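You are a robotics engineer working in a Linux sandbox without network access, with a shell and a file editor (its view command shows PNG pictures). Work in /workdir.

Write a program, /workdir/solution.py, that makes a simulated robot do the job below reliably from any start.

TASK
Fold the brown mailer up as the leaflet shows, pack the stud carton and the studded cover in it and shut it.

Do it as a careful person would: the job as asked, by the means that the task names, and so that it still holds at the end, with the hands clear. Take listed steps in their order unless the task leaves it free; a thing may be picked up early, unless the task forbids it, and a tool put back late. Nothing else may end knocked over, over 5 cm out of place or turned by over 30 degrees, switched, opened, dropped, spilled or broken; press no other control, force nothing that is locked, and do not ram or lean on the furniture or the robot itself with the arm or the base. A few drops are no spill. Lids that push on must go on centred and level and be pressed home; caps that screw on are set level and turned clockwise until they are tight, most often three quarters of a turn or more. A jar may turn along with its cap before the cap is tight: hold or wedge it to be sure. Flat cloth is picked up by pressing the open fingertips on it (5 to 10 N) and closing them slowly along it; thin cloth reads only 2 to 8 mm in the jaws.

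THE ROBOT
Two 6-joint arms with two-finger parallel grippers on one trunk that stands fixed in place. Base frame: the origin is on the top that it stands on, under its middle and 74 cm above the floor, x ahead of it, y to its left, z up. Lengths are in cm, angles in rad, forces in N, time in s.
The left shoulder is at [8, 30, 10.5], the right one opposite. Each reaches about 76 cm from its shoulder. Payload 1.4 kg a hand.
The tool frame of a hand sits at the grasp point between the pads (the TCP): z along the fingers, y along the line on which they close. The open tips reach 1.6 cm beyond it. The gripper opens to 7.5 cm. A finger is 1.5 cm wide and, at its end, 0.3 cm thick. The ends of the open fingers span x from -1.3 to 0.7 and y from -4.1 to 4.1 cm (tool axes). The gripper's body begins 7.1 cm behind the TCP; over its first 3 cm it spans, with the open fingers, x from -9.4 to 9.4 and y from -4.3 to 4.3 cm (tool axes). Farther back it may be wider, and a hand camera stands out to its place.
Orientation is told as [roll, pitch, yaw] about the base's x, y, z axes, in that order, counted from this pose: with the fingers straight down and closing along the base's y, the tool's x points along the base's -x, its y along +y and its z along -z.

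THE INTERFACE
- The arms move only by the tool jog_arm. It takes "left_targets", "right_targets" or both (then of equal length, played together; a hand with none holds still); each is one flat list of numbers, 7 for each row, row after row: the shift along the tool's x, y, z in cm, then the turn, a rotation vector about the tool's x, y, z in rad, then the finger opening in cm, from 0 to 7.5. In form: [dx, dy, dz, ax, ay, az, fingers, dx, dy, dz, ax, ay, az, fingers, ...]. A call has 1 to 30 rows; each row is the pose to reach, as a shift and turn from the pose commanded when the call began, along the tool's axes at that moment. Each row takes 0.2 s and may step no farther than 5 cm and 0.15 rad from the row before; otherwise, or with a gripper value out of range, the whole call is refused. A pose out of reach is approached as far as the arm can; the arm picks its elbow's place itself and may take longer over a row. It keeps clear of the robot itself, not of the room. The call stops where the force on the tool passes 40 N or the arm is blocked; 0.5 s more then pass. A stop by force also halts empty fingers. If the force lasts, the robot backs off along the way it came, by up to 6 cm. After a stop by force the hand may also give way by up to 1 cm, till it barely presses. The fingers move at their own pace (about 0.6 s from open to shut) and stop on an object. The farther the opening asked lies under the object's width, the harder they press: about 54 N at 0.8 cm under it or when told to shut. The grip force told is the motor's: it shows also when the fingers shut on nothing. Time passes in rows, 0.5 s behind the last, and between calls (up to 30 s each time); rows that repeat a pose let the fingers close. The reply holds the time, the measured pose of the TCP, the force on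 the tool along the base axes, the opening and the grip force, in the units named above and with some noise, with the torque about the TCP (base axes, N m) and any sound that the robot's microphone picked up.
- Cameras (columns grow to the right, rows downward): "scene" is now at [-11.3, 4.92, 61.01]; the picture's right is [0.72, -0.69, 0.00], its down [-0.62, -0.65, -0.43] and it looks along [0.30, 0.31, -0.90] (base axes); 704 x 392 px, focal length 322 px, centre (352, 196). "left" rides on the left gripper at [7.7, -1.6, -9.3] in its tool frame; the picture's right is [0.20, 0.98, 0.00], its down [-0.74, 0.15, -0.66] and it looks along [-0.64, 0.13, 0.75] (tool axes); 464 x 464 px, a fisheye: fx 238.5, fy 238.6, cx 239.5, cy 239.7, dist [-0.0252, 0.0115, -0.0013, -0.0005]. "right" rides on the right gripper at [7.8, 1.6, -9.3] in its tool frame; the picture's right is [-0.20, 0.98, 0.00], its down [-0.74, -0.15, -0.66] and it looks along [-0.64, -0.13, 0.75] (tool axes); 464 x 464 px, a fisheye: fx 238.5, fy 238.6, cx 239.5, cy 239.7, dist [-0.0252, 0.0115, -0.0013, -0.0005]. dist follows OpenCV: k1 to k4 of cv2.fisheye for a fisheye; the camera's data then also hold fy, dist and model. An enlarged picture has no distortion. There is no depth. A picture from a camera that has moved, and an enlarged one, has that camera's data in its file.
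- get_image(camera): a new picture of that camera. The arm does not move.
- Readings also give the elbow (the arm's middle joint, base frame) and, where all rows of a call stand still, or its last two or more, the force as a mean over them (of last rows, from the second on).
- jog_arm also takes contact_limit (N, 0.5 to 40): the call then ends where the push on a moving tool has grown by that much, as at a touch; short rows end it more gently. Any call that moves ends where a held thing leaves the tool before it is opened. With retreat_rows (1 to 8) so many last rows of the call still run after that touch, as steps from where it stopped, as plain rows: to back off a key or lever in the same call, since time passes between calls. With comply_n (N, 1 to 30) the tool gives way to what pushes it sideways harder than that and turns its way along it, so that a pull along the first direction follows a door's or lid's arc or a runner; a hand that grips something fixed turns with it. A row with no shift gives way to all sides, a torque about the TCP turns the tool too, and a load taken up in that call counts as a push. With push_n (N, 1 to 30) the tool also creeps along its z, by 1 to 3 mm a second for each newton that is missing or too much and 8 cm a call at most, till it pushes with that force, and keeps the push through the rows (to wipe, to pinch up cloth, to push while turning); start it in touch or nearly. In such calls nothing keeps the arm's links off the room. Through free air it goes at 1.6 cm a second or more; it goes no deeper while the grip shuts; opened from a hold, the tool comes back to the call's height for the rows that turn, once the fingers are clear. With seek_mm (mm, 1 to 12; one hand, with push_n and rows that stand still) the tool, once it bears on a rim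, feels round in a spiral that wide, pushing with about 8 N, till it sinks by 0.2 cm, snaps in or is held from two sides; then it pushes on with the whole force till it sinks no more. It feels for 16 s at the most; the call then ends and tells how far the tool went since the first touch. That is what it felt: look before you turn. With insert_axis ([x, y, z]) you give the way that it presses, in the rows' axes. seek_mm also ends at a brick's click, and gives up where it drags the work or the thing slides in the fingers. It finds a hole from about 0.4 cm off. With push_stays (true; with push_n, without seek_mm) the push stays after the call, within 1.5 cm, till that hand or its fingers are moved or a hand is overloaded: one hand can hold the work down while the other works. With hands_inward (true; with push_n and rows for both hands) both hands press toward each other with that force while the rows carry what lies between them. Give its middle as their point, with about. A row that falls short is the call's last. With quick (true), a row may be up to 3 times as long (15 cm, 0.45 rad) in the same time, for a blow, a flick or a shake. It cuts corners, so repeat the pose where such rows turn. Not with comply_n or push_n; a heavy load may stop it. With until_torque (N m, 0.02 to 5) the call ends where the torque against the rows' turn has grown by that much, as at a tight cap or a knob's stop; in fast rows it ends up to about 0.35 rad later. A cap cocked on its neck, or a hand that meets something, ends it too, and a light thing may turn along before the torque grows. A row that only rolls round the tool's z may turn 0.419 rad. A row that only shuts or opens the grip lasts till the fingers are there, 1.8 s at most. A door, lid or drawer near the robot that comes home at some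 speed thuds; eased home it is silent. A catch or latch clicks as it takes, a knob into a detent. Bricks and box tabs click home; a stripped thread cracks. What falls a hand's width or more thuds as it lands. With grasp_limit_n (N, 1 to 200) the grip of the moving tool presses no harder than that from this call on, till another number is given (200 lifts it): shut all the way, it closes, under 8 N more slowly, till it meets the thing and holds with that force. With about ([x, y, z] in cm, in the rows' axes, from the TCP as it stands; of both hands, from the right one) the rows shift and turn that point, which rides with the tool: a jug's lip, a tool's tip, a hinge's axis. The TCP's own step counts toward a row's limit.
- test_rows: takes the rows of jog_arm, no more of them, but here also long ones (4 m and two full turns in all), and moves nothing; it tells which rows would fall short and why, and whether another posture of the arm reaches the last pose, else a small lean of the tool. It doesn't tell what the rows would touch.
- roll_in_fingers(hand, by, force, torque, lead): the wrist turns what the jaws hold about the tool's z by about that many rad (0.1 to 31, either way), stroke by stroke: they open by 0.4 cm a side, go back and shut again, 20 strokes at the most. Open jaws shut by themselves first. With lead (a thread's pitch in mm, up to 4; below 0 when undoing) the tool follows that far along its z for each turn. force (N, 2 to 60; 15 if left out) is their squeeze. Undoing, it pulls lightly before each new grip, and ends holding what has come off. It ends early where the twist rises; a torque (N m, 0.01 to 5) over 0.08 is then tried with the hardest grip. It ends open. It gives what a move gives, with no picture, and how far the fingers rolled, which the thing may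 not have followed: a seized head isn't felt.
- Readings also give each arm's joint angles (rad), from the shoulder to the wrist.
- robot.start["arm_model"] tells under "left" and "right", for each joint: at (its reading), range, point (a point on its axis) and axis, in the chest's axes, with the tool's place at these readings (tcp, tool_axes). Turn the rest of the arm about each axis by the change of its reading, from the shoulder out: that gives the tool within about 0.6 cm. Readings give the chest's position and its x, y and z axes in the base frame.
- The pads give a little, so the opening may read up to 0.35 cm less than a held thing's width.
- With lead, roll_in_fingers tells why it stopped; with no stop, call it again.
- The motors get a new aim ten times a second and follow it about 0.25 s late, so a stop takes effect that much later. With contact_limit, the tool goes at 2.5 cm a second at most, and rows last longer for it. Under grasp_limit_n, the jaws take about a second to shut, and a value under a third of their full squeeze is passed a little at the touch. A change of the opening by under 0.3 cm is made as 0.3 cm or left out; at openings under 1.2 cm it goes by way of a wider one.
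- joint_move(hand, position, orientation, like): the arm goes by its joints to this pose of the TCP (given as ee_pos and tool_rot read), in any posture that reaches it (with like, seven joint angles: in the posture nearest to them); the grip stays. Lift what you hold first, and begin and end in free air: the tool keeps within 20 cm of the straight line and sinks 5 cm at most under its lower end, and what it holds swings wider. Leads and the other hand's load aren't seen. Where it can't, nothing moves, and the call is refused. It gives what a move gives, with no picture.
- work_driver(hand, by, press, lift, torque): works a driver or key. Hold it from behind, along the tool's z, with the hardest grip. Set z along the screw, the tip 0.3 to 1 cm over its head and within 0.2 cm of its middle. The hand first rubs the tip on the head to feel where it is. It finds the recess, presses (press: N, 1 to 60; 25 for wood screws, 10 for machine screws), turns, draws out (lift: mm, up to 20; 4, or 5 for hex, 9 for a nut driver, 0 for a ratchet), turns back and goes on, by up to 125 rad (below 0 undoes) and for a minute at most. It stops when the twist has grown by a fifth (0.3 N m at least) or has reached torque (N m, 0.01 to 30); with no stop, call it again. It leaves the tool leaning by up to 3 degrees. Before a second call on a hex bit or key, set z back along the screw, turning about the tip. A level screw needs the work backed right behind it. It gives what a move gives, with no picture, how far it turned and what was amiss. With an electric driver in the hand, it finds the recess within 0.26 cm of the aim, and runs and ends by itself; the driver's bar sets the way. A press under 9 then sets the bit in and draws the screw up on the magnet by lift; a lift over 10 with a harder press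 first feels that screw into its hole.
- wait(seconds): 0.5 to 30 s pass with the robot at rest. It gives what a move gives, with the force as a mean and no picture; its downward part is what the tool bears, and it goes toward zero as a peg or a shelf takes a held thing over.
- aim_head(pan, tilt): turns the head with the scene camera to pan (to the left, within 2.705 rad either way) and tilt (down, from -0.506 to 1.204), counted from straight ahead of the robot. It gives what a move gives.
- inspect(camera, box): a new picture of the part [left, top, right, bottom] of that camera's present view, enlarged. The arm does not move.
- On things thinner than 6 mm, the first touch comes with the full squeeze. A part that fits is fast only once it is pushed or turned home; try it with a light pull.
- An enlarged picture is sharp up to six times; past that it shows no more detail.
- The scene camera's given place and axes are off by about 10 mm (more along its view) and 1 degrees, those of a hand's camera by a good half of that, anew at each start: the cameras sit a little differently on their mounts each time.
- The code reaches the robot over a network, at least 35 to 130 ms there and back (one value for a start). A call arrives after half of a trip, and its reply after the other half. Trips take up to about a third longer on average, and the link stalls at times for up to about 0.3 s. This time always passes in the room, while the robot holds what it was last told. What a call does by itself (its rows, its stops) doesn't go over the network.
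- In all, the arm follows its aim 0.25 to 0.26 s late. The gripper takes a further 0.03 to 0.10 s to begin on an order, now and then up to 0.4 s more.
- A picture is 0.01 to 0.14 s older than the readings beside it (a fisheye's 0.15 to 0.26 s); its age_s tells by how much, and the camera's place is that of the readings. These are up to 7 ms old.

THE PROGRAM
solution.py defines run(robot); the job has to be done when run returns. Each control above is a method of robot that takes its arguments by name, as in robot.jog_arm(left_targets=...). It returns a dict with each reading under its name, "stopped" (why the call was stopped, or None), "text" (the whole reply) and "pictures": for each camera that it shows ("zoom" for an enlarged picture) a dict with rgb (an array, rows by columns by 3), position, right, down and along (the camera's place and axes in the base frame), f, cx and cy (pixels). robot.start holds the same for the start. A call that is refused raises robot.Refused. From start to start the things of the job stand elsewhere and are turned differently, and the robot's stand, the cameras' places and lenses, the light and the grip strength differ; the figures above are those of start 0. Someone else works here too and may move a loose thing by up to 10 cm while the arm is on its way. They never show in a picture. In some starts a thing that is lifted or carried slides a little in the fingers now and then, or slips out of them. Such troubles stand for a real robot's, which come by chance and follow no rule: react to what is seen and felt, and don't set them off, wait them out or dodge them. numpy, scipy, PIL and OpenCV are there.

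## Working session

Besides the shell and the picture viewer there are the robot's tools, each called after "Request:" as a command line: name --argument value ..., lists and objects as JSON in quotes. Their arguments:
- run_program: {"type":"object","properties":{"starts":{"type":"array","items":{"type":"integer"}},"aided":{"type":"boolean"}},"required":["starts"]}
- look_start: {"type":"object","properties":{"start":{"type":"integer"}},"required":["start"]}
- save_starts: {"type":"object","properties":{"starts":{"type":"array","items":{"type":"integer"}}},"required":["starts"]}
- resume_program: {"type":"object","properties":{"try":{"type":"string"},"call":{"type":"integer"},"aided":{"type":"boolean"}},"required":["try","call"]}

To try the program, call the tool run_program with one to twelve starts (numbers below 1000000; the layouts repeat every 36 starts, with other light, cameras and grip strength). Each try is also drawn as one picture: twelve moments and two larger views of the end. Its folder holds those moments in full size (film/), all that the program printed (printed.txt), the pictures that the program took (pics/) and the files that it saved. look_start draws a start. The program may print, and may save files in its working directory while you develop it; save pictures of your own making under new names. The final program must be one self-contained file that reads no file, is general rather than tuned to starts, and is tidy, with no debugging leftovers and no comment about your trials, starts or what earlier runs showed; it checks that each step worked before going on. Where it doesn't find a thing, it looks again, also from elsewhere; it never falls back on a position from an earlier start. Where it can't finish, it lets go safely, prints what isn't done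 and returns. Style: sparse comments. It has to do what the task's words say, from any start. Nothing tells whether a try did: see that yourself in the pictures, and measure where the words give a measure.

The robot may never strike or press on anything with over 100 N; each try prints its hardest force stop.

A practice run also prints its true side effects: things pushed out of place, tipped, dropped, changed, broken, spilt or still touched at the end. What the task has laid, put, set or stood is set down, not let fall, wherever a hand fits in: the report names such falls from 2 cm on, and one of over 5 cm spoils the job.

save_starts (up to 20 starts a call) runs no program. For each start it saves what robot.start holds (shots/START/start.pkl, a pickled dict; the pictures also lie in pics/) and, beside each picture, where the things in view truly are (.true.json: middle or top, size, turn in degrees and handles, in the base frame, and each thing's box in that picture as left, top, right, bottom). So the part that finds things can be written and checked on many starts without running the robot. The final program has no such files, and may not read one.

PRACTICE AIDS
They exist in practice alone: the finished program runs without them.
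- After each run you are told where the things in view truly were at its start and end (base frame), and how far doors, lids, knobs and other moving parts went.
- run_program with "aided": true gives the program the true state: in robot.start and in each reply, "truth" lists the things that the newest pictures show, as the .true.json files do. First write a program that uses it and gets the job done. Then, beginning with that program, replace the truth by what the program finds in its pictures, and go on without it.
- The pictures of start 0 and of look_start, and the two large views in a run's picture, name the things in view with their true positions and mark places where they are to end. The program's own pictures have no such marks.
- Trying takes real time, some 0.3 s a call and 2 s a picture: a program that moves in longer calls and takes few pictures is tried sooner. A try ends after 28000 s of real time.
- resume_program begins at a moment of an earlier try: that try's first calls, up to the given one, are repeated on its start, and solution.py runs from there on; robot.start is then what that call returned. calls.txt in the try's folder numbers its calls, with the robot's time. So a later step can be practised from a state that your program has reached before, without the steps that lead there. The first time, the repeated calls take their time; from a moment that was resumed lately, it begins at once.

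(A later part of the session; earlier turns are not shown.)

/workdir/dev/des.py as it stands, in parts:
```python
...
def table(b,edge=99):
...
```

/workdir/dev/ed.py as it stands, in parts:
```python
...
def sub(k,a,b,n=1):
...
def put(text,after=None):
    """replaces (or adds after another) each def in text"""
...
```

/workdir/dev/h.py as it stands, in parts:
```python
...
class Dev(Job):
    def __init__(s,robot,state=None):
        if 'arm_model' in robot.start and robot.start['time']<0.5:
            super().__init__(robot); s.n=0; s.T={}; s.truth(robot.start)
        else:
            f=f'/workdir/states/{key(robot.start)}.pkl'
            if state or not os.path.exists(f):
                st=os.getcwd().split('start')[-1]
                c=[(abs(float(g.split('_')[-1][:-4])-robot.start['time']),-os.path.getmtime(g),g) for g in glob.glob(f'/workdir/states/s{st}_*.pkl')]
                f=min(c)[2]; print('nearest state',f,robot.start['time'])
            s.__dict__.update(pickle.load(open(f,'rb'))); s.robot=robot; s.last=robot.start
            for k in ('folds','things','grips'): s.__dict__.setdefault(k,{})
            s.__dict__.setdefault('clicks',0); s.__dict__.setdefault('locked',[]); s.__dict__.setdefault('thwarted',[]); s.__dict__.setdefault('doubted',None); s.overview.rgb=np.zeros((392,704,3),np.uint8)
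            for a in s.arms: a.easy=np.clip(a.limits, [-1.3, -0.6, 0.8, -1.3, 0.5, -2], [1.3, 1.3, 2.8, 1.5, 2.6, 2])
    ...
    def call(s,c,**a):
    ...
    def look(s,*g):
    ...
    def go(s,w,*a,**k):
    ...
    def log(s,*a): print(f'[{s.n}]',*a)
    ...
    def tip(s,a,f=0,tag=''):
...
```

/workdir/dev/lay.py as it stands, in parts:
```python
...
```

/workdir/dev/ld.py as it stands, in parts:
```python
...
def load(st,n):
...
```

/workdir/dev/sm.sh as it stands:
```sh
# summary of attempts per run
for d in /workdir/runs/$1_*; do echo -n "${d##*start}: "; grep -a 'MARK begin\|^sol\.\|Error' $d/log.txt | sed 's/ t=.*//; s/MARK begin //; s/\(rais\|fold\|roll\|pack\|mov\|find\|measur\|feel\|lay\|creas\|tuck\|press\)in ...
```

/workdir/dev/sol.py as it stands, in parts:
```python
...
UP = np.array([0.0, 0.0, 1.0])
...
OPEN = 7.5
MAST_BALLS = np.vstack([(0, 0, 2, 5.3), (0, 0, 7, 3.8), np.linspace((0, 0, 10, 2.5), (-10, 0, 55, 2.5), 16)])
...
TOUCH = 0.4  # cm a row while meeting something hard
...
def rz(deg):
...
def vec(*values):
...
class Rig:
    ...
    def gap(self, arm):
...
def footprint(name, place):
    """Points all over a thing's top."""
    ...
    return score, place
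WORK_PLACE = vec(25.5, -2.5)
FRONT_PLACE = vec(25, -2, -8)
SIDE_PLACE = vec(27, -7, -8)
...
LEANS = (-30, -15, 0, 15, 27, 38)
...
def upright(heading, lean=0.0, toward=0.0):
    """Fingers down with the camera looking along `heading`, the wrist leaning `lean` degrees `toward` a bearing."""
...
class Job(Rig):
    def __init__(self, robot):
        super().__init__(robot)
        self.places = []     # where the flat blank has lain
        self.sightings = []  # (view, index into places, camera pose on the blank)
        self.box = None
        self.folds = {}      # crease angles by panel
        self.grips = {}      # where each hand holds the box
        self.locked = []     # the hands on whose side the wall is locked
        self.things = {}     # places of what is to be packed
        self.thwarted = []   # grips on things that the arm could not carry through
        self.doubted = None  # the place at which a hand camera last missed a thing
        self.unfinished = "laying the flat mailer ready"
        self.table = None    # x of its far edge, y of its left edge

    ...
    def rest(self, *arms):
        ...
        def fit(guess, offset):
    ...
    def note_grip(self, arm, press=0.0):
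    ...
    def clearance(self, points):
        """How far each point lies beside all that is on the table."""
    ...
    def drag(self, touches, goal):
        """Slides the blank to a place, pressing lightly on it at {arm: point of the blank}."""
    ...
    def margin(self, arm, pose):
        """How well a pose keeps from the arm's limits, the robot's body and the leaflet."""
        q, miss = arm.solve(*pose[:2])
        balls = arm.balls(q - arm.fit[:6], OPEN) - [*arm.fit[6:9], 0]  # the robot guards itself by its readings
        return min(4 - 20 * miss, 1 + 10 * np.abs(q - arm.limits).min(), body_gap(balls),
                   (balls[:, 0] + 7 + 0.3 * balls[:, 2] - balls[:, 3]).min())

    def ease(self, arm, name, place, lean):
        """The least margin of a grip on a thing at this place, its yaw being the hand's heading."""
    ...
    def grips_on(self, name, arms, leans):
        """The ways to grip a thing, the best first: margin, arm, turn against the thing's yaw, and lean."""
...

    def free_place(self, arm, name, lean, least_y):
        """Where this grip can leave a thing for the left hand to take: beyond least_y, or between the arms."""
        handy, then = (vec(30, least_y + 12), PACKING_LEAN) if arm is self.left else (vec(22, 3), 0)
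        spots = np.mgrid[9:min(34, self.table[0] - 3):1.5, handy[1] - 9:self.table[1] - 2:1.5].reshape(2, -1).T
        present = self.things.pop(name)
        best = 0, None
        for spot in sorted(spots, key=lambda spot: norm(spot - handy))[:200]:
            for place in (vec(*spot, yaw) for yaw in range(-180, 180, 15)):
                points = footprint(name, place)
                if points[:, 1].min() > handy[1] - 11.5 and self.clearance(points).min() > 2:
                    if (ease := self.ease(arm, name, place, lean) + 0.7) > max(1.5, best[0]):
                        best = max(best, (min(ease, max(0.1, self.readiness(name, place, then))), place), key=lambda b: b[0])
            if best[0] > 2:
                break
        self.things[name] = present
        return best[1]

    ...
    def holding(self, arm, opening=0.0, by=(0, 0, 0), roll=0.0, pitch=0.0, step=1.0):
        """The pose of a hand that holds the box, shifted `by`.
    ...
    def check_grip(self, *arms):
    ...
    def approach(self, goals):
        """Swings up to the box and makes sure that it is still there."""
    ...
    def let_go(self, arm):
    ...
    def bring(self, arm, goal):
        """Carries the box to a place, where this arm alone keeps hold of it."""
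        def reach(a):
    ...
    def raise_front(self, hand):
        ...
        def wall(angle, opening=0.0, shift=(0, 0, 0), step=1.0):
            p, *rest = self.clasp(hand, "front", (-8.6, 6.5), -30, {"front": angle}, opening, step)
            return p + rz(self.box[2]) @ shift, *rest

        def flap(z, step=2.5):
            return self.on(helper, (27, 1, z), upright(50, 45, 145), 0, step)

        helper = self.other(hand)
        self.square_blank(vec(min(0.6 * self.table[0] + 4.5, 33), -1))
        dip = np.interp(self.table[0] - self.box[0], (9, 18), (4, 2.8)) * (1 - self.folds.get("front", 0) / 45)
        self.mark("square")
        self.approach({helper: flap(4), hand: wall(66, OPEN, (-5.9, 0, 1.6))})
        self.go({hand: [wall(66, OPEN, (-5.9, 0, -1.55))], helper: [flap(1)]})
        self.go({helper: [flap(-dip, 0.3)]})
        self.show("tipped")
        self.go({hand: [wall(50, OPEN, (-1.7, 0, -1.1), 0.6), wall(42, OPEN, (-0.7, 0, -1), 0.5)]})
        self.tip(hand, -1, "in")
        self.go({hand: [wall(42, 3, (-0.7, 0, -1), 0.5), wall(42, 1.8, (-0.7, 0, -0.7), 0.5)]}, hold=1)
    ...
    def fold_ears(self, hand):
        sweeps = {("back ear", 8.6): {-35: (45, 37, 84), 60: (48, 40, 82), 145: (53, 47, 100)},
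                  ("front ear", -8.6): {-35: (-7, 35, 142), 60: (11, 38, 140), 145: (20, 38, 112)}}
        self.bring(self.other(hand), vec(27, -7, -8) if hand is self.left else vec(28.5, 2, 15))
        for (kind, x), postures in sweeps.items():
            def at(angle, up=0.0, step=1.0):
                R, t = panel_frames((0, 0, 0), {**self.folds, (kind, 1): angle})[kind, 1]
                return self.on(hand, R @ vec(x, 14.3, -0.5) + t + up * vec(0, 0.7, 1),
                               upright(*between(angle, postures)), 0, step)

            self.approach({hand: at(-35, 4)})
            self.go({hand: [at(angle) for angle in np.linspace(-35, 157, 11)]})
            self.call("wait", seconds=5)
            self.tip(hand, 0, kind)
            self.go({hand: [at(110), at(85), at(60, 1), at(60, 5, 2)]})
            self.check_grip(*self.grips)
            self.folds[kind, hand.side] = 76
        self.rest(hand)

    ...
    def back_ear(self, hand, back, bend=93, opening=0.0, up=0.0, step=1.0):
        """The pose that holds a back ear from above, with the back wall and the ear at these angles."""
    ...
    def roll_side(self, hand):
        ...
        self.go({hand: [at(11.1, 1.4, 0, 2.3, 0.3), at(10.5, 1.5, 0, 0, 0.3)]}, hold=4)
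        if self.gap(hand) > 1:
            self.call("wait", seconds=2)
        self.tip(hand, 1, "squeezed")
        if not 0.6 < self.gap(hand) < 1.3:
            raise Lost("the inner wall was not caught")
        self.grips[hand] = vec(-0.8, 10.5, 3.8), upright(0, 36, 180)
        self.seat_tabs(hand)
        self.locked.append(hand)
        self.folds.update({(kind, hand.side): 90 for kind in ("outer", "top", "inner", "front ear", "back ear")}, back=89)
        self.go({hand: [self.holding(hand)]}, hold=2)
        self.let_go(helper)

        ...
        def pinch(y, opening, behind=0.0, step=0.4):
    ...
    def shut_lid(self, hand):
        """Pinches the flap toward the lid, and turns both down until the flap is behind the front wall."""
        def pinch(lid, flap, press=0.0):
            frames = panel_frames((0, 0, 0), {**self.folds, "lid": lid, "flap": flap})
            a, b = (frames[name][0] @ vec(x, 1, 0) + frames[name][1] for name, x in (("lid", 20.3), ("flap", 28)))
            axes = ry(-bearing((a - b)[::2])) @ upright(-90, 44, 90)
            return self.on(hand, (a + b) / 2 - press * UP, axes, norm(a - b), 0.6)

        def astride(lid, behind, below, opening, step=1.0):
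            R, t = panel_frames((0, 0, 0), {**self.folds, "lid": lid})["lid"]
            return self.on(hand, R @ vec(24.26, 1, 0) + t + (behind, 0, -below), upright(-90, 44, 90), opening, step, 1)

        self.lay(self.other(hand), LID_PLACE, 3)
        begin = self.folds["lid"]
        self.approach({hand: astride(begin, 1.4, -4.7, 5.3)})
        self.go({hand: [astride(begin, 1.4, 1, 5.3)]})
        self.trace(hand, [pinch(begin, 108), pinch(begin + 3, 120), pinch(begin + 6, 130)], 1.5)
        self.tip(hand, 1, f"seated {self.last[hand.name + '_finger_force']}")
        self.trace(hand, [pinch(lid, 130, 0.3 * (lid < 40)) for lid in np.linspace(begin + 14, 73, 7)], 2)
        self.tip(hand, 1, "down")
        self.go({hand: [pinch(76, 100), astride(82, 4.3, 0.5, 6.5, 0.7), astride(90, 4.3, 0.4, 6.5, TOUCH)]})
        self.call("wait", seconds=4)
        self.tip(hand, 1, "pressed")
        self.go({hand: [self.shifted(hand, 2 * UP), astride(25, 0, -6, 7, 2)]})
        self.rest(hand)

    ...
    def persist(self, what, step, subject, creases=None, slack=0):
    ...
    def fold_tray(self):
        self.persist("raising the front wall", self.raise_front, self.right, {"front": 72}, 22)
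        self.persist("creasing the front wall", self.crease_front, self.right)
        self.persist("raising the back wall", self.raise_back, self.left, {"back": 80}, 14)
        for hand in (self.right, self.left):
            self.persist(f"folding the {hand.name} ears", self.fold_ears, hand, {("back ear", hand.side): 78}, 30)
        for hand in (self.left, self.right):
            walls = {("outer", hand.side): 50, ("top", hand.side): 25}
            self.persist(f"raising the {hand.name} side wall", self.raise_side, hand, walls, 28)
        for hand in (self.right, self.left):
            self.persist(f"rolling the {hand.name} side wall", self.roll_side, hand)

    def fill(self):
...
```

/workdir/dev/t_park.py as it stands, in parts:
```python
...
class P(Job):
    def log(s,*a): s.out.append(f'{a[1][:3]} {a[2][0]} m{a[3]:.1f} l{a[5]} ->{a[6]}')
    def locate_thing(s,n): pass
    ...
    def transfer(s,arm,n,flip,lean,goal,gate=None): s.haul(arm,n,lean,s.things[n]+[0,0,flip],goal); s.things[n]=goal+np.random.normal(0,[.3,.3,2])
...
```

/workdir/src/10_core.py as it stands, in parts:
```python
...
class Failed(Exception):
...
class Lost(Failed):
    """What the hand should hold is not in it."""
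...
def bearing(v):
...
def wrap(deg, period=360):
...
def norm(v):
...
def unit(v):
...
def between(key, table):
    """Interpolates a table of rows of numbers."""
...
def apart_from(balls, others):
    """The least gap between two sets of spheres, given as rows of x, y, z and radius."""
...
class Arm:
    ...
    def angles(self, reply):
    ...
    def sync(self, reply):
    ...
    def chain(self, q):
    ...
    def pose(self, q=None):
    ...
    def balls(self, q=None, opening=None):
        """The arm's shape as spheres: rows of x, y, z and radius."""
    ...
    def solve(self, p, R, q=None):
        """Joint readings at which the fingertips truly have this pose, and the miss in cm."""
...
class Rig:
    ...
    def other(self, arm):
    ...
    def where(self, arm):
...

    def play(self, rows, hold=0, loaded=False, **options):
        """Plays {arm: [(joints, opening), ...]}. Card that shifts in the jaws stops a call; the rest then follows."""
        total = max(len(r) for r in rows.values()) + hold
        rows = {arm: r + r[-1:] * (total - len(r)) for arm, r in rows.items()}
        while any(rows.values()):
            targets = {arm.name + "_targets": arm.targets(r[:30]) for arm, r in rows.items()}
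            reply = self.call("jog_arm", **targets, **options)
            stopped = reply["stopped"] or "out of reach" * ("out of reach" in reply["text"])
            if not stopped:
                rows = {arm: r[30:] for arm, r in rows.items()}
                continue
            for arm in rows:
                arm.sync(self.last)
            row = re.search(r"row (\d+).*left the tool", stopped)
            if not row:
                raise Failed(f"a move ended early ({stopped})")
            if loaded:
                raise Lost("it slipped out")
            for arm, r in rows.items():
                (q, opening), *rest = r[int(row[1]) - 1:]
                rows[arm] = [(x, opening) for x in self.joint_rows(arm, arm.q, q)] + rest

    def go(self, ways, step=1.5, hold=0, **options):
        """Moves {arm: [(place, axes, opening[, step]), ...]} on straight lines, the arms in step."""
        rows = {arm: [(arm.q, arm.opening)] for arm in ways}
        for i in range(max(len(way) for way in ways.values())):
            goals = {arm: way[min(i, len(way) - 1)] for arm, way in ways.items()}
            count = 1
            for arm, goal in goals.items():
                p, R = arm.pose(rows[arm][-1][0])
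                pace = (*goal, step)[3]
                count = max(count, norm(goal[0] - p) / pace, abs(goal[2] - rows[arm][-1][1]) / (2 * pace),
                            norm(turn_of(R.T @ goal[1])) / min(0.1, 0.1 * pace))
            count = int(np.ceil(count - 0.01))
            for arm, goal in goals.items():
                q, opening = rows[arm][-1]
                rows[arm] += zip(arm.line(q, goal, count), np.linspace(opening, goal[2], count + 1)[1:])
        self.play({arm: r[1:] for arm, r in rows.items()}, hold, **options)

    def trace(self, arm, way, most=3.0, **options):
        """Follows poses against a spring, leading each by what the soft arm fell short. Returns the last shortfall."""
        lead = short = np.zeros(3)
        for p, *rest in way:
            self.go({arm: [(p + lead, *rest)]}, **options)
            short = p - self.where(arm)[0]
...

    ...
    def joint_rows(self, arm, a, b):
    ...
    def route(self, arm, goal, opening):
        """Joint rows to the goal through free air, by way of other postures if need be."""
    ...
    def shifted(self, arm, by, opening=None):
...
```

```bash
cd /workdir; grep -ac SAG runs/089*/log.txt | tr '\n' ' '; grep -a "SAG\|TIGHT" runs/089_start1[12]*/log.txt | cut -c15-150 | head -12; cat > /tmp/b.py <<'E'
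import sys; sys.path.insert(0,'/workdir/dev')
from ld import *
j=load(135,397); print(j.right.q,j.right.lead,j.right.fit[:6],j.box,apart_from(j.left.balls(),j.right.balls()))
j=load(126,363); print(j.right.q,j.box,j.left.q)
E
python /tmp/b.py; sed -n '/^\[397\]/,+6p' runs/089_start135/log.txt | cut -c1-200
```

```text
runs/089_start108/log.txt:0 runs/089_start111/log.txt:23 runs/089_start114/log.txt:4 runs/089_start117/log.txt:2 runs/089_start120/log.txt:15 runs/089_start123/log.txt:10 runs/089_start126/log.txt:0 runs/089_start129/log.txt:0 runs/089_start132/log.txt:11 runs/089_start135/log.txt:13 runs/089_start138/log.txt:0 runs/089_start141/log.txt:18 111/log.txt:   [212] SAG r [ 0.28  0.14 -0.52] [ 0.81  0.99  0.27 -0.45  0.29  0.03]
111/log.txt:   [225] SAG l [ 0.24 -0.3   0.81] [ 0.44 -1.49 -0.39 -0.53  0.23  1.04]
111/log.txt:   [232] SAG r [ 0.14  0.3  -0.58] [ 1.04  0.82  0.67 -0.39  0.52  0.43]
111/log.txt:   [249] SAG r [-0.11  0.07 -0.62] [ 0.1   0.86  0.19 -0.27 -0.19 -0.45]
111/log.txt:   [257] SAG r [-0.08  0.25 -0.67] [ 0.81  0.42  1.3  -0.68  0.63  0.03]
111/log.txt:   [262] SAG r [-0.09  0.15 -0.63] [-0.24  0.99  0.52 -0.64 -0.95 -0.2 ]
111/log.txt:   [267] SAG l [ 0.41 -0.47  0.96] [ 0.56 -0.97 -1.08 -0.06  0.23  0.82]
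111/log.txt:   [279] SAG l [ 0.45 -0.18  0.87] [ 0.16 -0.99 -0.87 -0.06  0.28  0.39]
111/log.txt:   [291] SAG l [ 0.4  -0.05  0.91] [-0.05 -0.91 -0.96  0.33  0.13  0.01]
111/log.txt:   [323] SAG r [-0.19  0.17 -0.76] [ 0.33  1.5   0.46 -0.98  0.03  0.41]
111/log.txt:   [333] SAG r [ 0.47  0.25 -0.4 ] [ 1.21  1.39 -0.42  0.01  0.4   0.78]
111/log.txt:   [337] SAG r [-0.45  0.03 -0.64] [ 0.2   1.06  0.53 -0.03  0.21 -0.09]
[1.08 0.1  2.14 0.45 2.08 0.82] [-0.   -0.01  0.01 -0.01  0.   -0.01] [-0.    0.01  0.02  0.04 -0.02  0.04] [27.95  7.56  6.46] 2.0288568687223165
[1.05 0.08 2.15 0.49 2.08 0.85] [27.95  7.28  5.74] [ 0.84 -0.42  2.62  0.33  2.26  0.82]
[397] squeezed tip [-0.26 10.42  2.52] F[-0.5, -0.1, 6.5] op 0.85 box [28.   8.5  8. ]  FW=86 BW=89 lFE=85 rFE=90 lBE=93 rBE=90 lOW=48 rOW=90 lWT=14 rWT=70 rIW=110
   [398] TXT ["right hand out of reach, approached as far as the arm can: row 1 (row 1: the arm can't take that pose from this posture; short by 0.0 cm and 0.052 rad)"]
[398] FAILED play({arm: r[1:] for arm, r in rows.items()}, hold, **options)
    ~~~~~~~~~^^^^^^^^^^^^^^^^^^^^^^^^^^^^^^^^^^^^^^^^^^^^^^^^^^^^^^^^^^
  File "/workdir/dev/h.py", line 65, in play
    return super().play(rows,*a,**k)
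           ~~~~~~~~~~~~^^^^^^^^^^^^^
```

```bash
cd /workdir; for s in 111 120 123 135 126 114; do echo == $s; grep -a "SAG\|STOP" runs/089_start$s/log.txt | sed 's/  */ /g; s/\] \[.*/]/; s/stopped in row//; s/: the held.*/ held/; s/SAG //' | cut -c1-60 | head -14 | tr '\n' ';'; echo; done
```

```text
== 111
 [204] STOP  8 (right hand) held; [212] r [ 0.28 0.14 -0.52]; [225] l [ 0.24 -0.3 0.81]; [232] r [ 0.14 0.3 -0.58]; [249] r [-0.11 0.07 -0.62]; [257] r [-0.08 0.25 -0.67]; [262] r [-0.09 0.15 -0.63]; [267] l [ 0.41 -0.47 0.96]; [279] l [ 0.45 -0.18 0.87]; [291] l [ 0.4 -0.05 0.91]; [323] r [-0.19 0.17 -0.76]; [333] r [ 0.47 0.25 -0.4 ]; [337] r [-0.45 0.03 -0.64]; [349] r [ 0.23 0.11 -0.65];
== 120
 [195] STOP  8 (right hand) held; [216] l [0.36 0.09 0.63]; [223] r [ 0.06 -0.09 -0.63]; [235] l [0.66 0.22 0.29]; [240] r [-0.25 -0.03 -0.59]; [258] l [0.19 0.19 0.97]; [270] l [0.26 0.03 0.87]; [282] l [ 0.15 -0.01 0.76]; [340] r [ 0.09 0.14 -0.62]; [351] r [-0.05 0.13 -0.71]; [416] r [-0.17 0.19 -0.55]; [424] l [-0.09 -0.25 -0.55]; [497] r [-0.22 -0.25 -0.75]; [515] l [-0.24 0.15 0.6 ];
== 123
 [236] STOP  8 (right hand) held; [257] l [0.32 0.06 0.94]; [289] r [-0.19 0.02 -0.58]; [299] l [ 0.72 -0.01 0.96]; [311] l [0.25 0.1 1.01]; [336] r [-0.09 -0.02 -0.62]; [343] r [-0.36 -0.28 -0.64]; [533] r [-0.33 -0.07 -0.56]; [551] l [0. 0.35 0.49]; [578] l [-0.25 0.27 0.79]; [599] r [ 0.14 0.07 -0.61];
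== 135
 [156] l [-0.18 -0.61 0.07]; [253] STOP  8 (right hand) held; [261] r [ 0.31 -0.04 -0.58]; [274] l [0.31 0.17 0.84]; [302] r [-0.35 -0.05 -0.51]; [306] r [-0.28 0.14 -0.52]; [316] l [ 0.6 -0.17 1.16]; [348] r [-0.4 0.25 -0.74]; [358] r [ 0.12 0.14 -0.65]; [362] r [-0.04 0.1 -0.68]; [369] l [0.07 0.2 0.8 ]; [374] r [ 0.46 0.19 -0.45]; [383] r [-0.38 -0.2 -0.62]; [404] r [-0.56 -0.79 -1.8 ];
== 126

== 114
 [244] STOP  8 (right hand) held; [265] l [0.29 0.22 0.83]; [307] l [0.35 0.13 0.92]; [319] l [0.3 0.12 0.89]; [331] l [ 0.28 -0.01 0.86];
```

```bash
cd /workdir; for s in 111 123 141 126; do grep -a "LOOK.*lBE" runs/089_start$s/log.txt | sed 's/  */ /g; s/moved \[[^]]*\]//' | cut -c1-150; done; python3 dev/mont.py viz/a.png 2 0.8 runs/089_start123/v320L.png runs/089_start126/v290L.png
```

```text
[276] LOOK 0.017 err [-0.01 -0.04 0.56]  FW=90/90 BW=75/74 lBE=25/9 0.9s
[288] LOOK 0.016 err [ 0.05 -0.1 -0.57]  FW=90/90 BW=78/77 lBE=28/10 0.9s
[300] LOOK 0.013 err [-0.03 -0.13 0.32]  FW=90/91 BW=71/69 lBE=84/82 0.8s
[308] LOOK 0.016 err [0.15 0.08 0.48]  FW=90/90 BW=76/74 lBE=47/13 0.9s
[320] LOOK 0.016 err [0.12 0.1 0.46]  FW=90/91 BW=79/78 lBE=49/14 0.9s
[326] LOOK 0.018 err [ 0.17 -0.12 -0.17]  FW=90/90 BW=75/74 lBE=44/11 0.8s
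[338] LOOK 0.017 err [ 0.18 -0.15 -0.43]  FW=90/92 BW=79/78 lBE=48/12 0.9s
[290] LOOK 0.015 err [ 0.07 -0.02 0.06]  FW=90/89 BW=70/68 lBE=84/83 0.9s
```

View /workdir/viz/a.png

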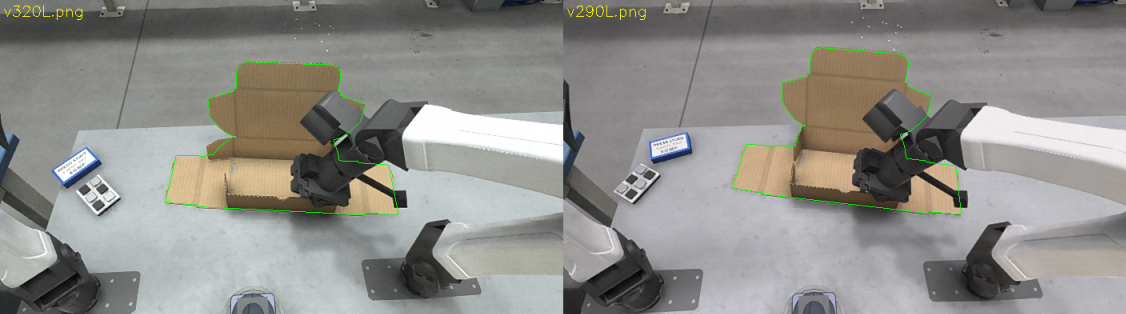

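```bash
cd /workdir; python - <<'E'
import sys; sys.path.insert(0,'dev')
from ed import *
put('''
    def settle(self, reply):
        """Takes up the drift that stopped calls leave between the commands and the arm, at rest in free air."""
        self.q = self.q + 0.8 * (self.angles(reply) - self.q)
        self.commanded = self.chain(self.q + self.lead)[:2]
''',after='sync')
put('''
    def play(self, rows, hold=0, loaded=False, **options):
        """Plays {arm: [(joints, opening), ...]}. It goes on after card that shifts in the jaws or a slight shortfall."""
        total, shortfalls = max(len(r) for r in rows.values()) + hold, 0
        rows = {arm: r + r[-1:] * (total - len(r)) for arm, r in rows.items()}
        while any(rows.values()):
            targets = {arm.name + "_targets": arm.targets(r[:30]) for arm, r in rows.items()}
            reply = self.call("jog_arm", **targets, **options)
            slip = re.search(r"row (\\d+).*left the tool", reply["stopped"] or "")
            short = re.search(r"out of reach.*\\(row (\\d+):.*short by ([\\d.]+) cm and ([\\d.]+) rad", reply["text"])
            if not (reply["stopped"] or "out of reach" in reply["text"]):
                rows = {arm: r[30:] for arm, r in rows.items()}
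                continue
            for arm in rows:
                arm.sync(self.last)
            if slip and loaded:
                raise Lost("it slipped out")
            shortfalls += not slip
            if not (slip or short and float(short[2]) < 1.2 and float(short[3]) < 0.15 and shortfalls < 12):
                raise Failed(f"a move ended early ({reply['stopped'] or 'out of reach'})")
            rows = {arm: r[int(slip[1]) - 1 if slip else int(short[1]):] for arm, r in rows.items()}
            for arm, r in rows.items():
                r[:1] = [(x, opening) for q, opening in r[:1] for x in self.joint_rows(arm, arm.q, q)]

    def swing(self, goals):
        """Moves {arm: (place, axes, opening)} through free air, one arm after the other."""
        for arm, (p, R, opening, *_) in goals.items():
            q, miss = arm.solve(p, R)
            if miss > 1.5:
                raise Failed(f"the {arm.name} arm cannot reach {np.round(p, 1)}")
            if np.abs(q - arm.q).max() > 0.04 or opening != arm.opening:
                self.play({arm: self.route(arm, q, opening)}, hold=1)
                arm.settle(self.last)

    def square_blank(self, goal):
        """Brings the blank to a place between the arms, lid away. Strokes overshoot by what the fingers bend."""
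        spots = [vec(x, y, 0) * side for x, y in [(9.3, 12.3), (0, 14.5), (-9.3, 12.3)] for side in (1, -1)]
        for _ in range(16):
            _, y, yaw = self.box
            swing = wrap(goal[2] - yaw - 100) + 100
            shift = (goal - self.box)[:2]
            if norm(shift) < 1.3 and abs(swing) < 5:
                return
            if norm(shift) > 5:
                shift[1] *= shift[0] < 4 or abs(swing) < 45  # first out from the leaflet's foot
                self.drag({self.left if y > 0 else self.right: (4, 0, 0)}, self.box + [*(shift + unit(shift)), 0])
                continue
            swing = np.clip(1.1 * swing + np.clip(swing, -3, 3), -100, 100)
            spot = min(spots, key=lambda p: abs(wrap(bearing(p) + yaw + 0.2 * swing - 90)))
            begin = wrap(bearing(spot) + yaw - 90)
            self.drag({arm: arm.side * spot for arm in self.arms},
                      self.box + [*(shift + 0.5 * unit(shift)), np.clip(swing, -72 - begin, 72 - begin)])
        raise Failed("the mailer could not be laid square")

    def right_back(self, hand):
        """Changes over to a back ear and holds the sagging back wall upright by it, for the side wall to close."""
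        self.let_go(hand)
        self.look({("outer", -hand.side): 90, ("top", -hand.side): 50, ("inner", -hand.side): 20})
        ear = partial(self.back_ear, hand, self.folds["back"])
        self.swing({hand: ear(80, 4, 7)})
        self.go({hand: [ear(80, 4), ear(80, step=0.4)]}, hold=2)
        self.check_grip(hand)
        self.go({hand: [ear(), self.back_ear(hand, 86)]})
        self.tip(hand, 0, "ear")
        self.note_grip(hand)

    def roll_side(self, hand):
        """One finger holds the outer wall upright, the other rolls the inner wall over, and both press it home."""
        helper, at = self.other(hand), partial(self.beside, hand)
        self.bring(helper, SIDE_PLACE * [1, hand.side, hand.side])
        self.approach({hand: at(24, 3.3, 52, 3.3)})
        self.clicks = 0
        self.trace(hand, [at(18.5, 3.3, 52, 3.3), at(14.5, 4.1, 52, 6), at(12.5, 4.6, 52, 6), at(11.3, 4.6, 52, 6)], 1)
        self.tip(hand, 1, "up")
        self.go({hand: [at(11, 4.5, 33, 5.7, 0.5)]})
        self.tip(hand, 1, "caged")
        if not self.locked:
            self.right_back(helper)
        self.go({hand: [at(11.1, 4.5, 14, 5.6, 0.5), at(11.1, 3.3, 4, 4.7, 0.5)]})
        self.tip(hand, 1, "backed")
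        if not self.locked:
            self.go({helper: [self.back_ear(helper, 89.5)]})
        for _ in range(4):  # a fresh crease jams the tabs on the floor
            self.go({hand: [at(11.1, 2.2, 0, 3.5, 0.3)]})
            self.call("wait", seconds=4)
            self.tip(hand, 1, "low")
            self.go({hand: [at(11.1, 1.4, 0, 2.3, 0.3), at(10.5, 1.5, 0, 0, 0.3)]}, hold=4)
            self.call("wait", seconds=3)
            self.tip(hand, 1, "squeezed")
            if self.gap(hand) < 1.15:
                break
            self.go({hand: [at(11.1, 2.2, 0, 3.5, 0.5), at(11.1, 3.3, 4, 5.6, 0.5)]})
        if not 0.6 < self.gap(hand) < 1.3:
            raise Lost("the inner wall was not caught")
        self.grips[hand] = vec(-0.8, 10.5, 3.8), upright(0, 36, 180)
        self.seat_tabs(hand)
        self.locked.append(hand)
        self.folds.update({(kind, hand.side): 90 for kind in ("outer", "top", "inner", "front ear", "back ear")}, back=89)
        self.go({hand: [self.holding(hand)]}, hold=2)
        self.let_go(helper)

    def seat_tabs(self, hand):
        """Slides the lightly shut jaws down the doubled wall till its tabs click into the floor."""
        helper, light = self.other(hand), 0.8
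        for back in (89.5, 89.5, 87, 87, 84, 92, 95, 89.5, 89.5):
            self.go({hand: [self.shifted(hand, 0, 1.3), self.holding(hand, 1.3, step=0.5)]}, hold=1)
            if self.clicks:
                return
            if not self.locked:
                self.go({helper: [self.back_ear(helper, back)]})
            self.go({hand: [self.holding(hand, light)]}, hold=3)
            squeeze = self.last[hand.name + "_finger_force"]
            self.tip(hand, 0, f"light {light:.2f} {squeeze}")
            self.go({hand: [self.holding(hand, light, (-0.7, 0.3, -4.2), step=0.25)]}, hold=2)
            self.tip(hand, 0, f"slid {self.clicks}")
            self.go({hand: [self.holding(hand, light, -2.2 * UP)]})
            light += np.clip((squeeze - 9) / 100, -0.1, 0.1)
        if not self.clicks:
            raise Failed("the tabs did not click home")
''')
sub('40','WORK_PLACE = vec(25.5, -2.5)','WORK_PLACE = vec(25.5, -2.5, 0)')
sub('50','''        self.square_blank(vec(min(0.6 * self.table[0] + 4.5, 33), -1))
''','''        self.square_blank(vec(*between(self.table[0], {34: (25.2, 0.7, 12), 42: (29.7, -1, 3), 48: (33, -1, 0)})))
''')
sub('50','R @ vec(x, 14.3, -0.5)','R @ vec(x, 14.7, -0.5)')
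sub('50','''            self.go({hand: [at(angle) for angle in np.linspace(-35, 157, 11)]})
''','''            short = self.trace(hand, [at(angle) for angle in (-35, 0, 25, 45, 65, 85)], 1.2)
            self.tip(hand, 0, f"{kind} mid {norm(short):.1f}")
            self.go({hand: [at(angle) for angle in (110, 125, 140, 155)]})
''')
sub('70','{("back ear", hand.side): 78}, 30)','{("back ear", hand.side): 80}, 17)')
sub('70','''            self.persist(f"rolling the {hand.name} side wall", self.roll_side, hand)
''','''            walls = {(kind, hand.side): 90 for kind in ("outer", "top", "inner")}
            self.persist(f"rolling the {hand.name} side wall", self.roll_side, hand, walls, 30)
''')
sub('50','''        self.locked.append(hand)
''','''        self.locked.add(hand)
''')
sub('40','self.locked = []     #','self.locked = set()  #')
sub('45','arm.balls(q - arm.fit[:6], OPEN)','arm.balls(q - arm.fit[:6], pose[2])')
sub('60','''        self.trace(hand, [pinch(begin, 108), pinch(begin + 3, 120), pinch(begin + 6, 130)], 1.5)
        self.tip(hand, 1, f"seated {self.last[hand.name + '_finger_force']}")
        self.trace(hand, [pinch(lid, 130, 0.3 * (lid < 40)) for lid in np.linspace(begin + 14, 73, 7)], 2)
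''','''        seating = [pinch(begin + lid, flap) for lid, flap in ((0, 108), (3, 120), (6, 130), (9, 130), (12, 130))]
        short = self.trace(hand, seating, vec(1.5, 1.5, 3))
        self.tip(hand, 1, f"seated {short}")
        if short[2] < -1.2:
            self.go({hand: [astride(begin + 5, 1.4, 1, 5.3), astride(begin + 5, 1.4, -5, 5.3)]})
            raise Failed("the flap does not give way")
        self.trace(hand, [pinch(lid, 130, 0.3 * (lid < 40)) for lid in np.linspace(begin + 19, 73, 7)], vec(2, 2, 2.5),
                   lead=hand.pose()[0] - seating[-1][0])
''')
sub('10','def trace(self, arm, way, most=3.0, **options):','def trace(self, arm, way, most, lead=0.0, **options):')
sub('10','        lead = short = np.zeros(3)\n','')
sub('dev/h.py',"s.__dict__.setdefault('locked',[]);","s.locked=set(s.locked);")
import h
E
grep -n "self.trace" src/*.py | cut -c1-60; python dev/t_park.py 2>&1 | sed 's/  */ /g; s/(max [0-9,]* /(/g' | cut -c1-200
```

```text
src/45_pack.py:61:        self.trace(arm, [over(place, lean,
src/45_pack.py:90:        self.trace(arm, [over(place, lean,
src/50_fold.py:95:            short = self.trace(hand, [at(a
src/50_fold.py:120:        self.trace(hand, [at(17.3, 4.7, 5
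src/50_fold.py:151:        self.trace(hand, [at(18.5, 3.3, 5
src/60_lid.py:14:        self.trace(hand, [at(angle) for ang
src/60_lid.py:38:        self.trace(hand, [at(110, 5), at(13
src/60_lid.py:62:        short = self.trace(hand, seating, v
src/60_lid.py:67:        self.trace(hand, [pinch(lid, 130, 0
0 P1.6 (m2.4) cov l m2.7 l0 ->[30. 26. 15.] (m4.0) P3.0 (m3.5) 1s
1 car l m3.0 l0 ->[ 30. 37. 120.] (m3.5) P2.9 (m3.7) cov l m3.0 l0 ->[30. 26. 15.] (m3.9) P3.0 (m3.8) 3s
2 car l m3.0 l-15 ->[ 30. 32.5 -45. ] (m3.9) cov l m3.0 l0 ->[ 21. 31. -75.] (m3.8) P2.3 (m3.3) P1.7 (m2.1) 9s
3 cov l m3.0 l0 ->[ 30. 37. -90.] (m3.8) car l m2.7 l0 ->[30. 26. 15.] (m3.9) P3.0 (m3.8) P3.0 (m3.9) 2s
4 P2.6 (m3.0) cov l m1.1 l-30 ->[30. 26. 90.] (m2.4) P3.0 (m2.5) 1s
5 cov l m3.0 l0 ->[30. 37. 75.] (m3.8) car l m3.0 l0 ->[ 21. 37. -90.] (m3.9) P1.4 (m3.8) P3.0 (m3.9) 18s
6 cov l m2.6 l-15 ->[ 30. 37. -105.] (m3.8) car l m1.9 l15 ->[21. 37. 75.] (m2.5) P2.1 (m3.7) P3.0 (m3.9) 2s
7 car l m3.0 l0 ->[30. 37. 75.] (m3.9) cov l m3.0 l0 ->[21. 37. 75.] (m4.0) P2.1 (m3.8) P2.3 (m3.6) 3s
8 P2.6 (m3.9) cov l m1.5 l-30 ->[30. 26. 90.] (m2.6) P3.0 (m2.5) 1s
9 cov l m3.0 l0 ->[19.5 37. 45. ] (m1.8) P2.2 (m2.9) cov l m2.7 l-15 ->[30. 26. 90.] (m2.8) P3.0 (m2.4) 12s
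10 car l m3.0 l0 ->[30. 26. 15.] (m3.9) P3.0 (m3.6) P1.5 (m3.8) 2s
11 cov l m3.0 l-15 ->[ 30. 37. -105.] (m3.3) car l m3.0 l0 ->[21. 37. 75.] (m3.9) P1.7 (m3.0) P3.0 (m3.9) 3s
12 P3.0 (m3.8) cov l m3.0 l0 ->[30. 26. 15.] (m4.0) P3.0 (m3.7) 1s
13 P2.2 (m2.2) cov l m3.0 l-15 ->[30. 26. 90.] (m3.6) P3.0 (m2.5) 1s
14 car l m3.0 l0 ->[30. 31. 60.] (m3.9) cov l m2.9 l0 ->[ 21. 31. -105.] (m3.6) P1.8 (m3.9) P1.7 (m3.4) 6s
15 car l m2.9 l-15 ->[ 30. 32.5 -45. ] (m3.9) cov l m3.0 l0 ->[ 21. 31. -75.] (m3.9) P2.7 (m3.5) P1.6 (m2.3) 9s
16 car l m2.3 l-15 ->[ 30. 32.5 -45. ] (m2.7) cov l m3.0 l0 ->[ 21. 31. -75.] (m3.9) P3.0 (m3.5) P1.3 (m2.0) 9s
17 cov l m3.0 l0 ->[30. 31. 60.] (m3.8) car l m3.0 l0 ->[ 21. 31. -90.] (m3.8) P1.2 (m1.2) P3.0 (m3.8) 7s
18 cov l m3.0 l0 ->[ 27. 32.5 -105. ] (m3.8) P3.0 (m3.0) P3.0 (m3.8) 1s
19 P3.0 (m2.9) P3.0 (m3.8) 0s
20 car l m3.0 l0 ->[30. 37. 75.] (m3.9) cov l m2.1 l-30 ->[ 21. 32.5 -90. ] (m2.8) P2.0 (m3.9) P1.7 (m2.1) 16s
21 P2.1 (m2.1) P3.0 (m3.1) 0s
22 car l m3.0 l0 ->[30. 37. 75.] (m3.2) cov l m2.6 l15 ->[21. 37. 90.] (m2.9) P3.0 (m3.8) P2.3 (m3.8) 3s
23 P3.0 (m3.5) P3.0 (m3.9) 0s
24 car l m3.0 l0 ->[30. 31. 60.] (m4.0) FAILED there is no way to move the cover 1s
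25 P3.0 (m3.9) cov l m-1.0 l15 ->[30. 26. 15.] (m0.7) P3.0 (m3.8) 1s
26 cov l m2.4 l-15 ->[18. 37. 45.] (m2.3) P2.1 (m2.1) cov l m2.0 l-15 ->[30. 26. 90.] (m2.1) P3.0 (m2.5) 10s
27 car l m3.0 l0 ->[30. 37. 75.] (m4.0) cov l m3.0 l0 ->[21. 37. 75.] (m3.9) P2.2 (m3.8) P2.4 (m3.8) 18s
28 car l m2.5 l-30 ->[ 30. 32.5 135. ] (m2.6) cov l m3.0 l0 ->[ 21. 31. -75.] (m3.8) P2.5 (m3.3) P1.8 (m1.9) 8s
29 car l m3.0 l0 ->[18. 32.5 75. ] (m2.7) car l m0.7 l0 ->[18. 21.5 60. ] (m2.6) P1.0 (m1.0) cov l m3.0 l0 ->[30. 26. 15.] (m4.0) P3.0 (m3.7) 25s
30 P3.0 (m2.9) P3.0 (m2.9) 0s
31 P1.8 (m2.8) P2.2 (m2.4) 0s
32 P3.0 (m1.6) P3.0 (m3.9) 0s
33 cov l m3.0 l0 ->[ 30. 32.5 -45. ] (m3.9) car l m2.7 l0 ->[ 21. 31. -75.] (m3.9) P1.5 (m2.7) P3.0 (m3.1) 8s
34 car l m3.0 l-15 ->[ 30. 31. -120.] (m3.8) cov l m3.0 l27 ->[21. 31. 75.] (m3.6) P1.6 (m3.9) P1.8 (m3.2) 8s
35 P3.0 (m3.9) P1.2 (m3.9) 0s
```

```bash
cd /workdir; python - <<'E'
import sys; sys.path.insert(0,'dev')
from ed import *
put('''
def foot_gaps(points):
    """How far each point lies from the arms' feet."""
    return norm(np.maximum(np.abs(np.c_[points[:, 0] - 6, np.abs(points[:, 1]) - 30, points[:, 2]]) - (3.7, 10, 5.3), 0))


def body_gap(balls):
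    """How far an arm stays from the head's mast, and its hand from its upper arm and both arms' feet."""
    hand, upper_arm = balls[:36], balls[36:43]
    return min(apart_from(balls, MAST_BALLS), apart_from(hand, upper_arm) - 0.5, (foot_gaps(hand) - hand[:, 3]).min() - 1.2)
''',after='apart_from')
put('''
    def scoot(self, name):
        """Slides a thing out of a spot too tight for a grip, with the shut fingers on its top."""
        def free(goal):
            points = np.vstack([footprint(name, goal), footprint(name, (goal + place) / 2)])
            return min(self.clearance(points).min(), foot_gaps(points).min(), norm(points).min() - 6, goal[0],
                       *(self.table - 2 - goal[:2])) > 0.2

        def touch(spot, z, step=1.5):
            return vec(*spot[:2], z), axes, 0, step

        place = self.things.pop(name)
        goals = list(filter(free, (place + rz(angle) @ (6, 0, 0) for angle in range(0, 360, 20))))
        self.things[name] = place
        if not goals:
            raise Failed(f"there is no way to move the {name}")
        goal = max(goals, key=lambda goal: max(self.ease(arm, name, goal + flip * UP, lean)
                                               for arm in self.arms for flip in (0, 180) for lean in LEANS[::2]))
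        arm, axes = max(((arm, upright(heading, 20, toward)) for arm in self.arms
                         for heading in range(0, 360, 30) for toward in range(0, 360, 60)),
                        key=lambda way: min(self.margin(way[0], (spot * [1, 1, 0], way[1], 0)) for spot in (place, goal)))
        self.log("scoot", name, arm.name, place, goal)
        self.swing({arm: touch(place, 6)})
        self.go({arm: [touch(place, 2.8), touch(place, 0.5, TOUCH)]})
        z = max(self.where(arm)[0][2] - 0.7, 0.5)
        self.trace(arm, [touch(spot, z, 0.6) for spot in np.linspace(place, goal, 4)[1:]], vec(1.5, 1.5, 0))
        self.go({arm: [touch(goal, 6)]})
        self.things[name] = goal
        self.rest(arm)

    def shift(self, name, least_y):
        """Moves a thing toward the left side, as far as one hand can."""
        for margin, arm, flip, lean in self.grips_on(name, self.arms, LEANS)[:8]:
            goal = self.free_place(arm, name, lean, least_y) if margin > 0.3 else None
            if goal is not None:
                self.log("park", name, arm.name, margin, flip, lean, goal)
                return self.transfer(arm, name, flip, lean, goal)
        self.scoot(name)
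''',after='free_place')
sub('dev/t_park.py',"    def log(s,*a): s.out.append(","    def swing(s,g): pass\n    def where(s,a): return [vec(0,0,1.5)]\n    def trace(s,*a): pass\n    def log(s,*a): s.out.append(f'SCOOT {a[2:]}' if a[0]=='scoot' else ")
import h
E
python dev/t_park.py 24 25 2>&1 | sed 's/  */ /g; s/(max [0-9,]* /(/g; s/array//g' | cut -c1-500; cat dev/dry.py | head -30
```

```text
24 car l m3.0 l0 ->[30. 31. 60.] (m4.0) SCOOT ('right', ([ -0.2, -17.8, 25. ]), ([ 2.8, -12.6, 25. ])) (max -0,-18 m0.7) (max 3,-13 m2.8) cov l m1.2 l-30 ->[ 19.5 31. -75. ] (m1.8) P3.0 (m3.8) cov l m2.6 l-30 ->[30. 26. 90.] (m2.1) P3.0 (m2.5) 8s
25 P3.0 (m3.9) SCOOT ('left', ([ -1.2, 46.1, 129. ]), ([ 4.8, 46.1, 129. ])) (max -1,46 m4.0) (m2.8) P-1.9 (m0.7) 3s
import sys; sys.path[:0]=['/workdir/dev','/workdir']
from fake import *
import solution
os.chdir('/tmp')
r,j=dry(**eval('dict(%s)'%(sys.argv[1] if len(sys.argv)>1 else '')))
try: solution.main(j)
finally: j.show('end')
```

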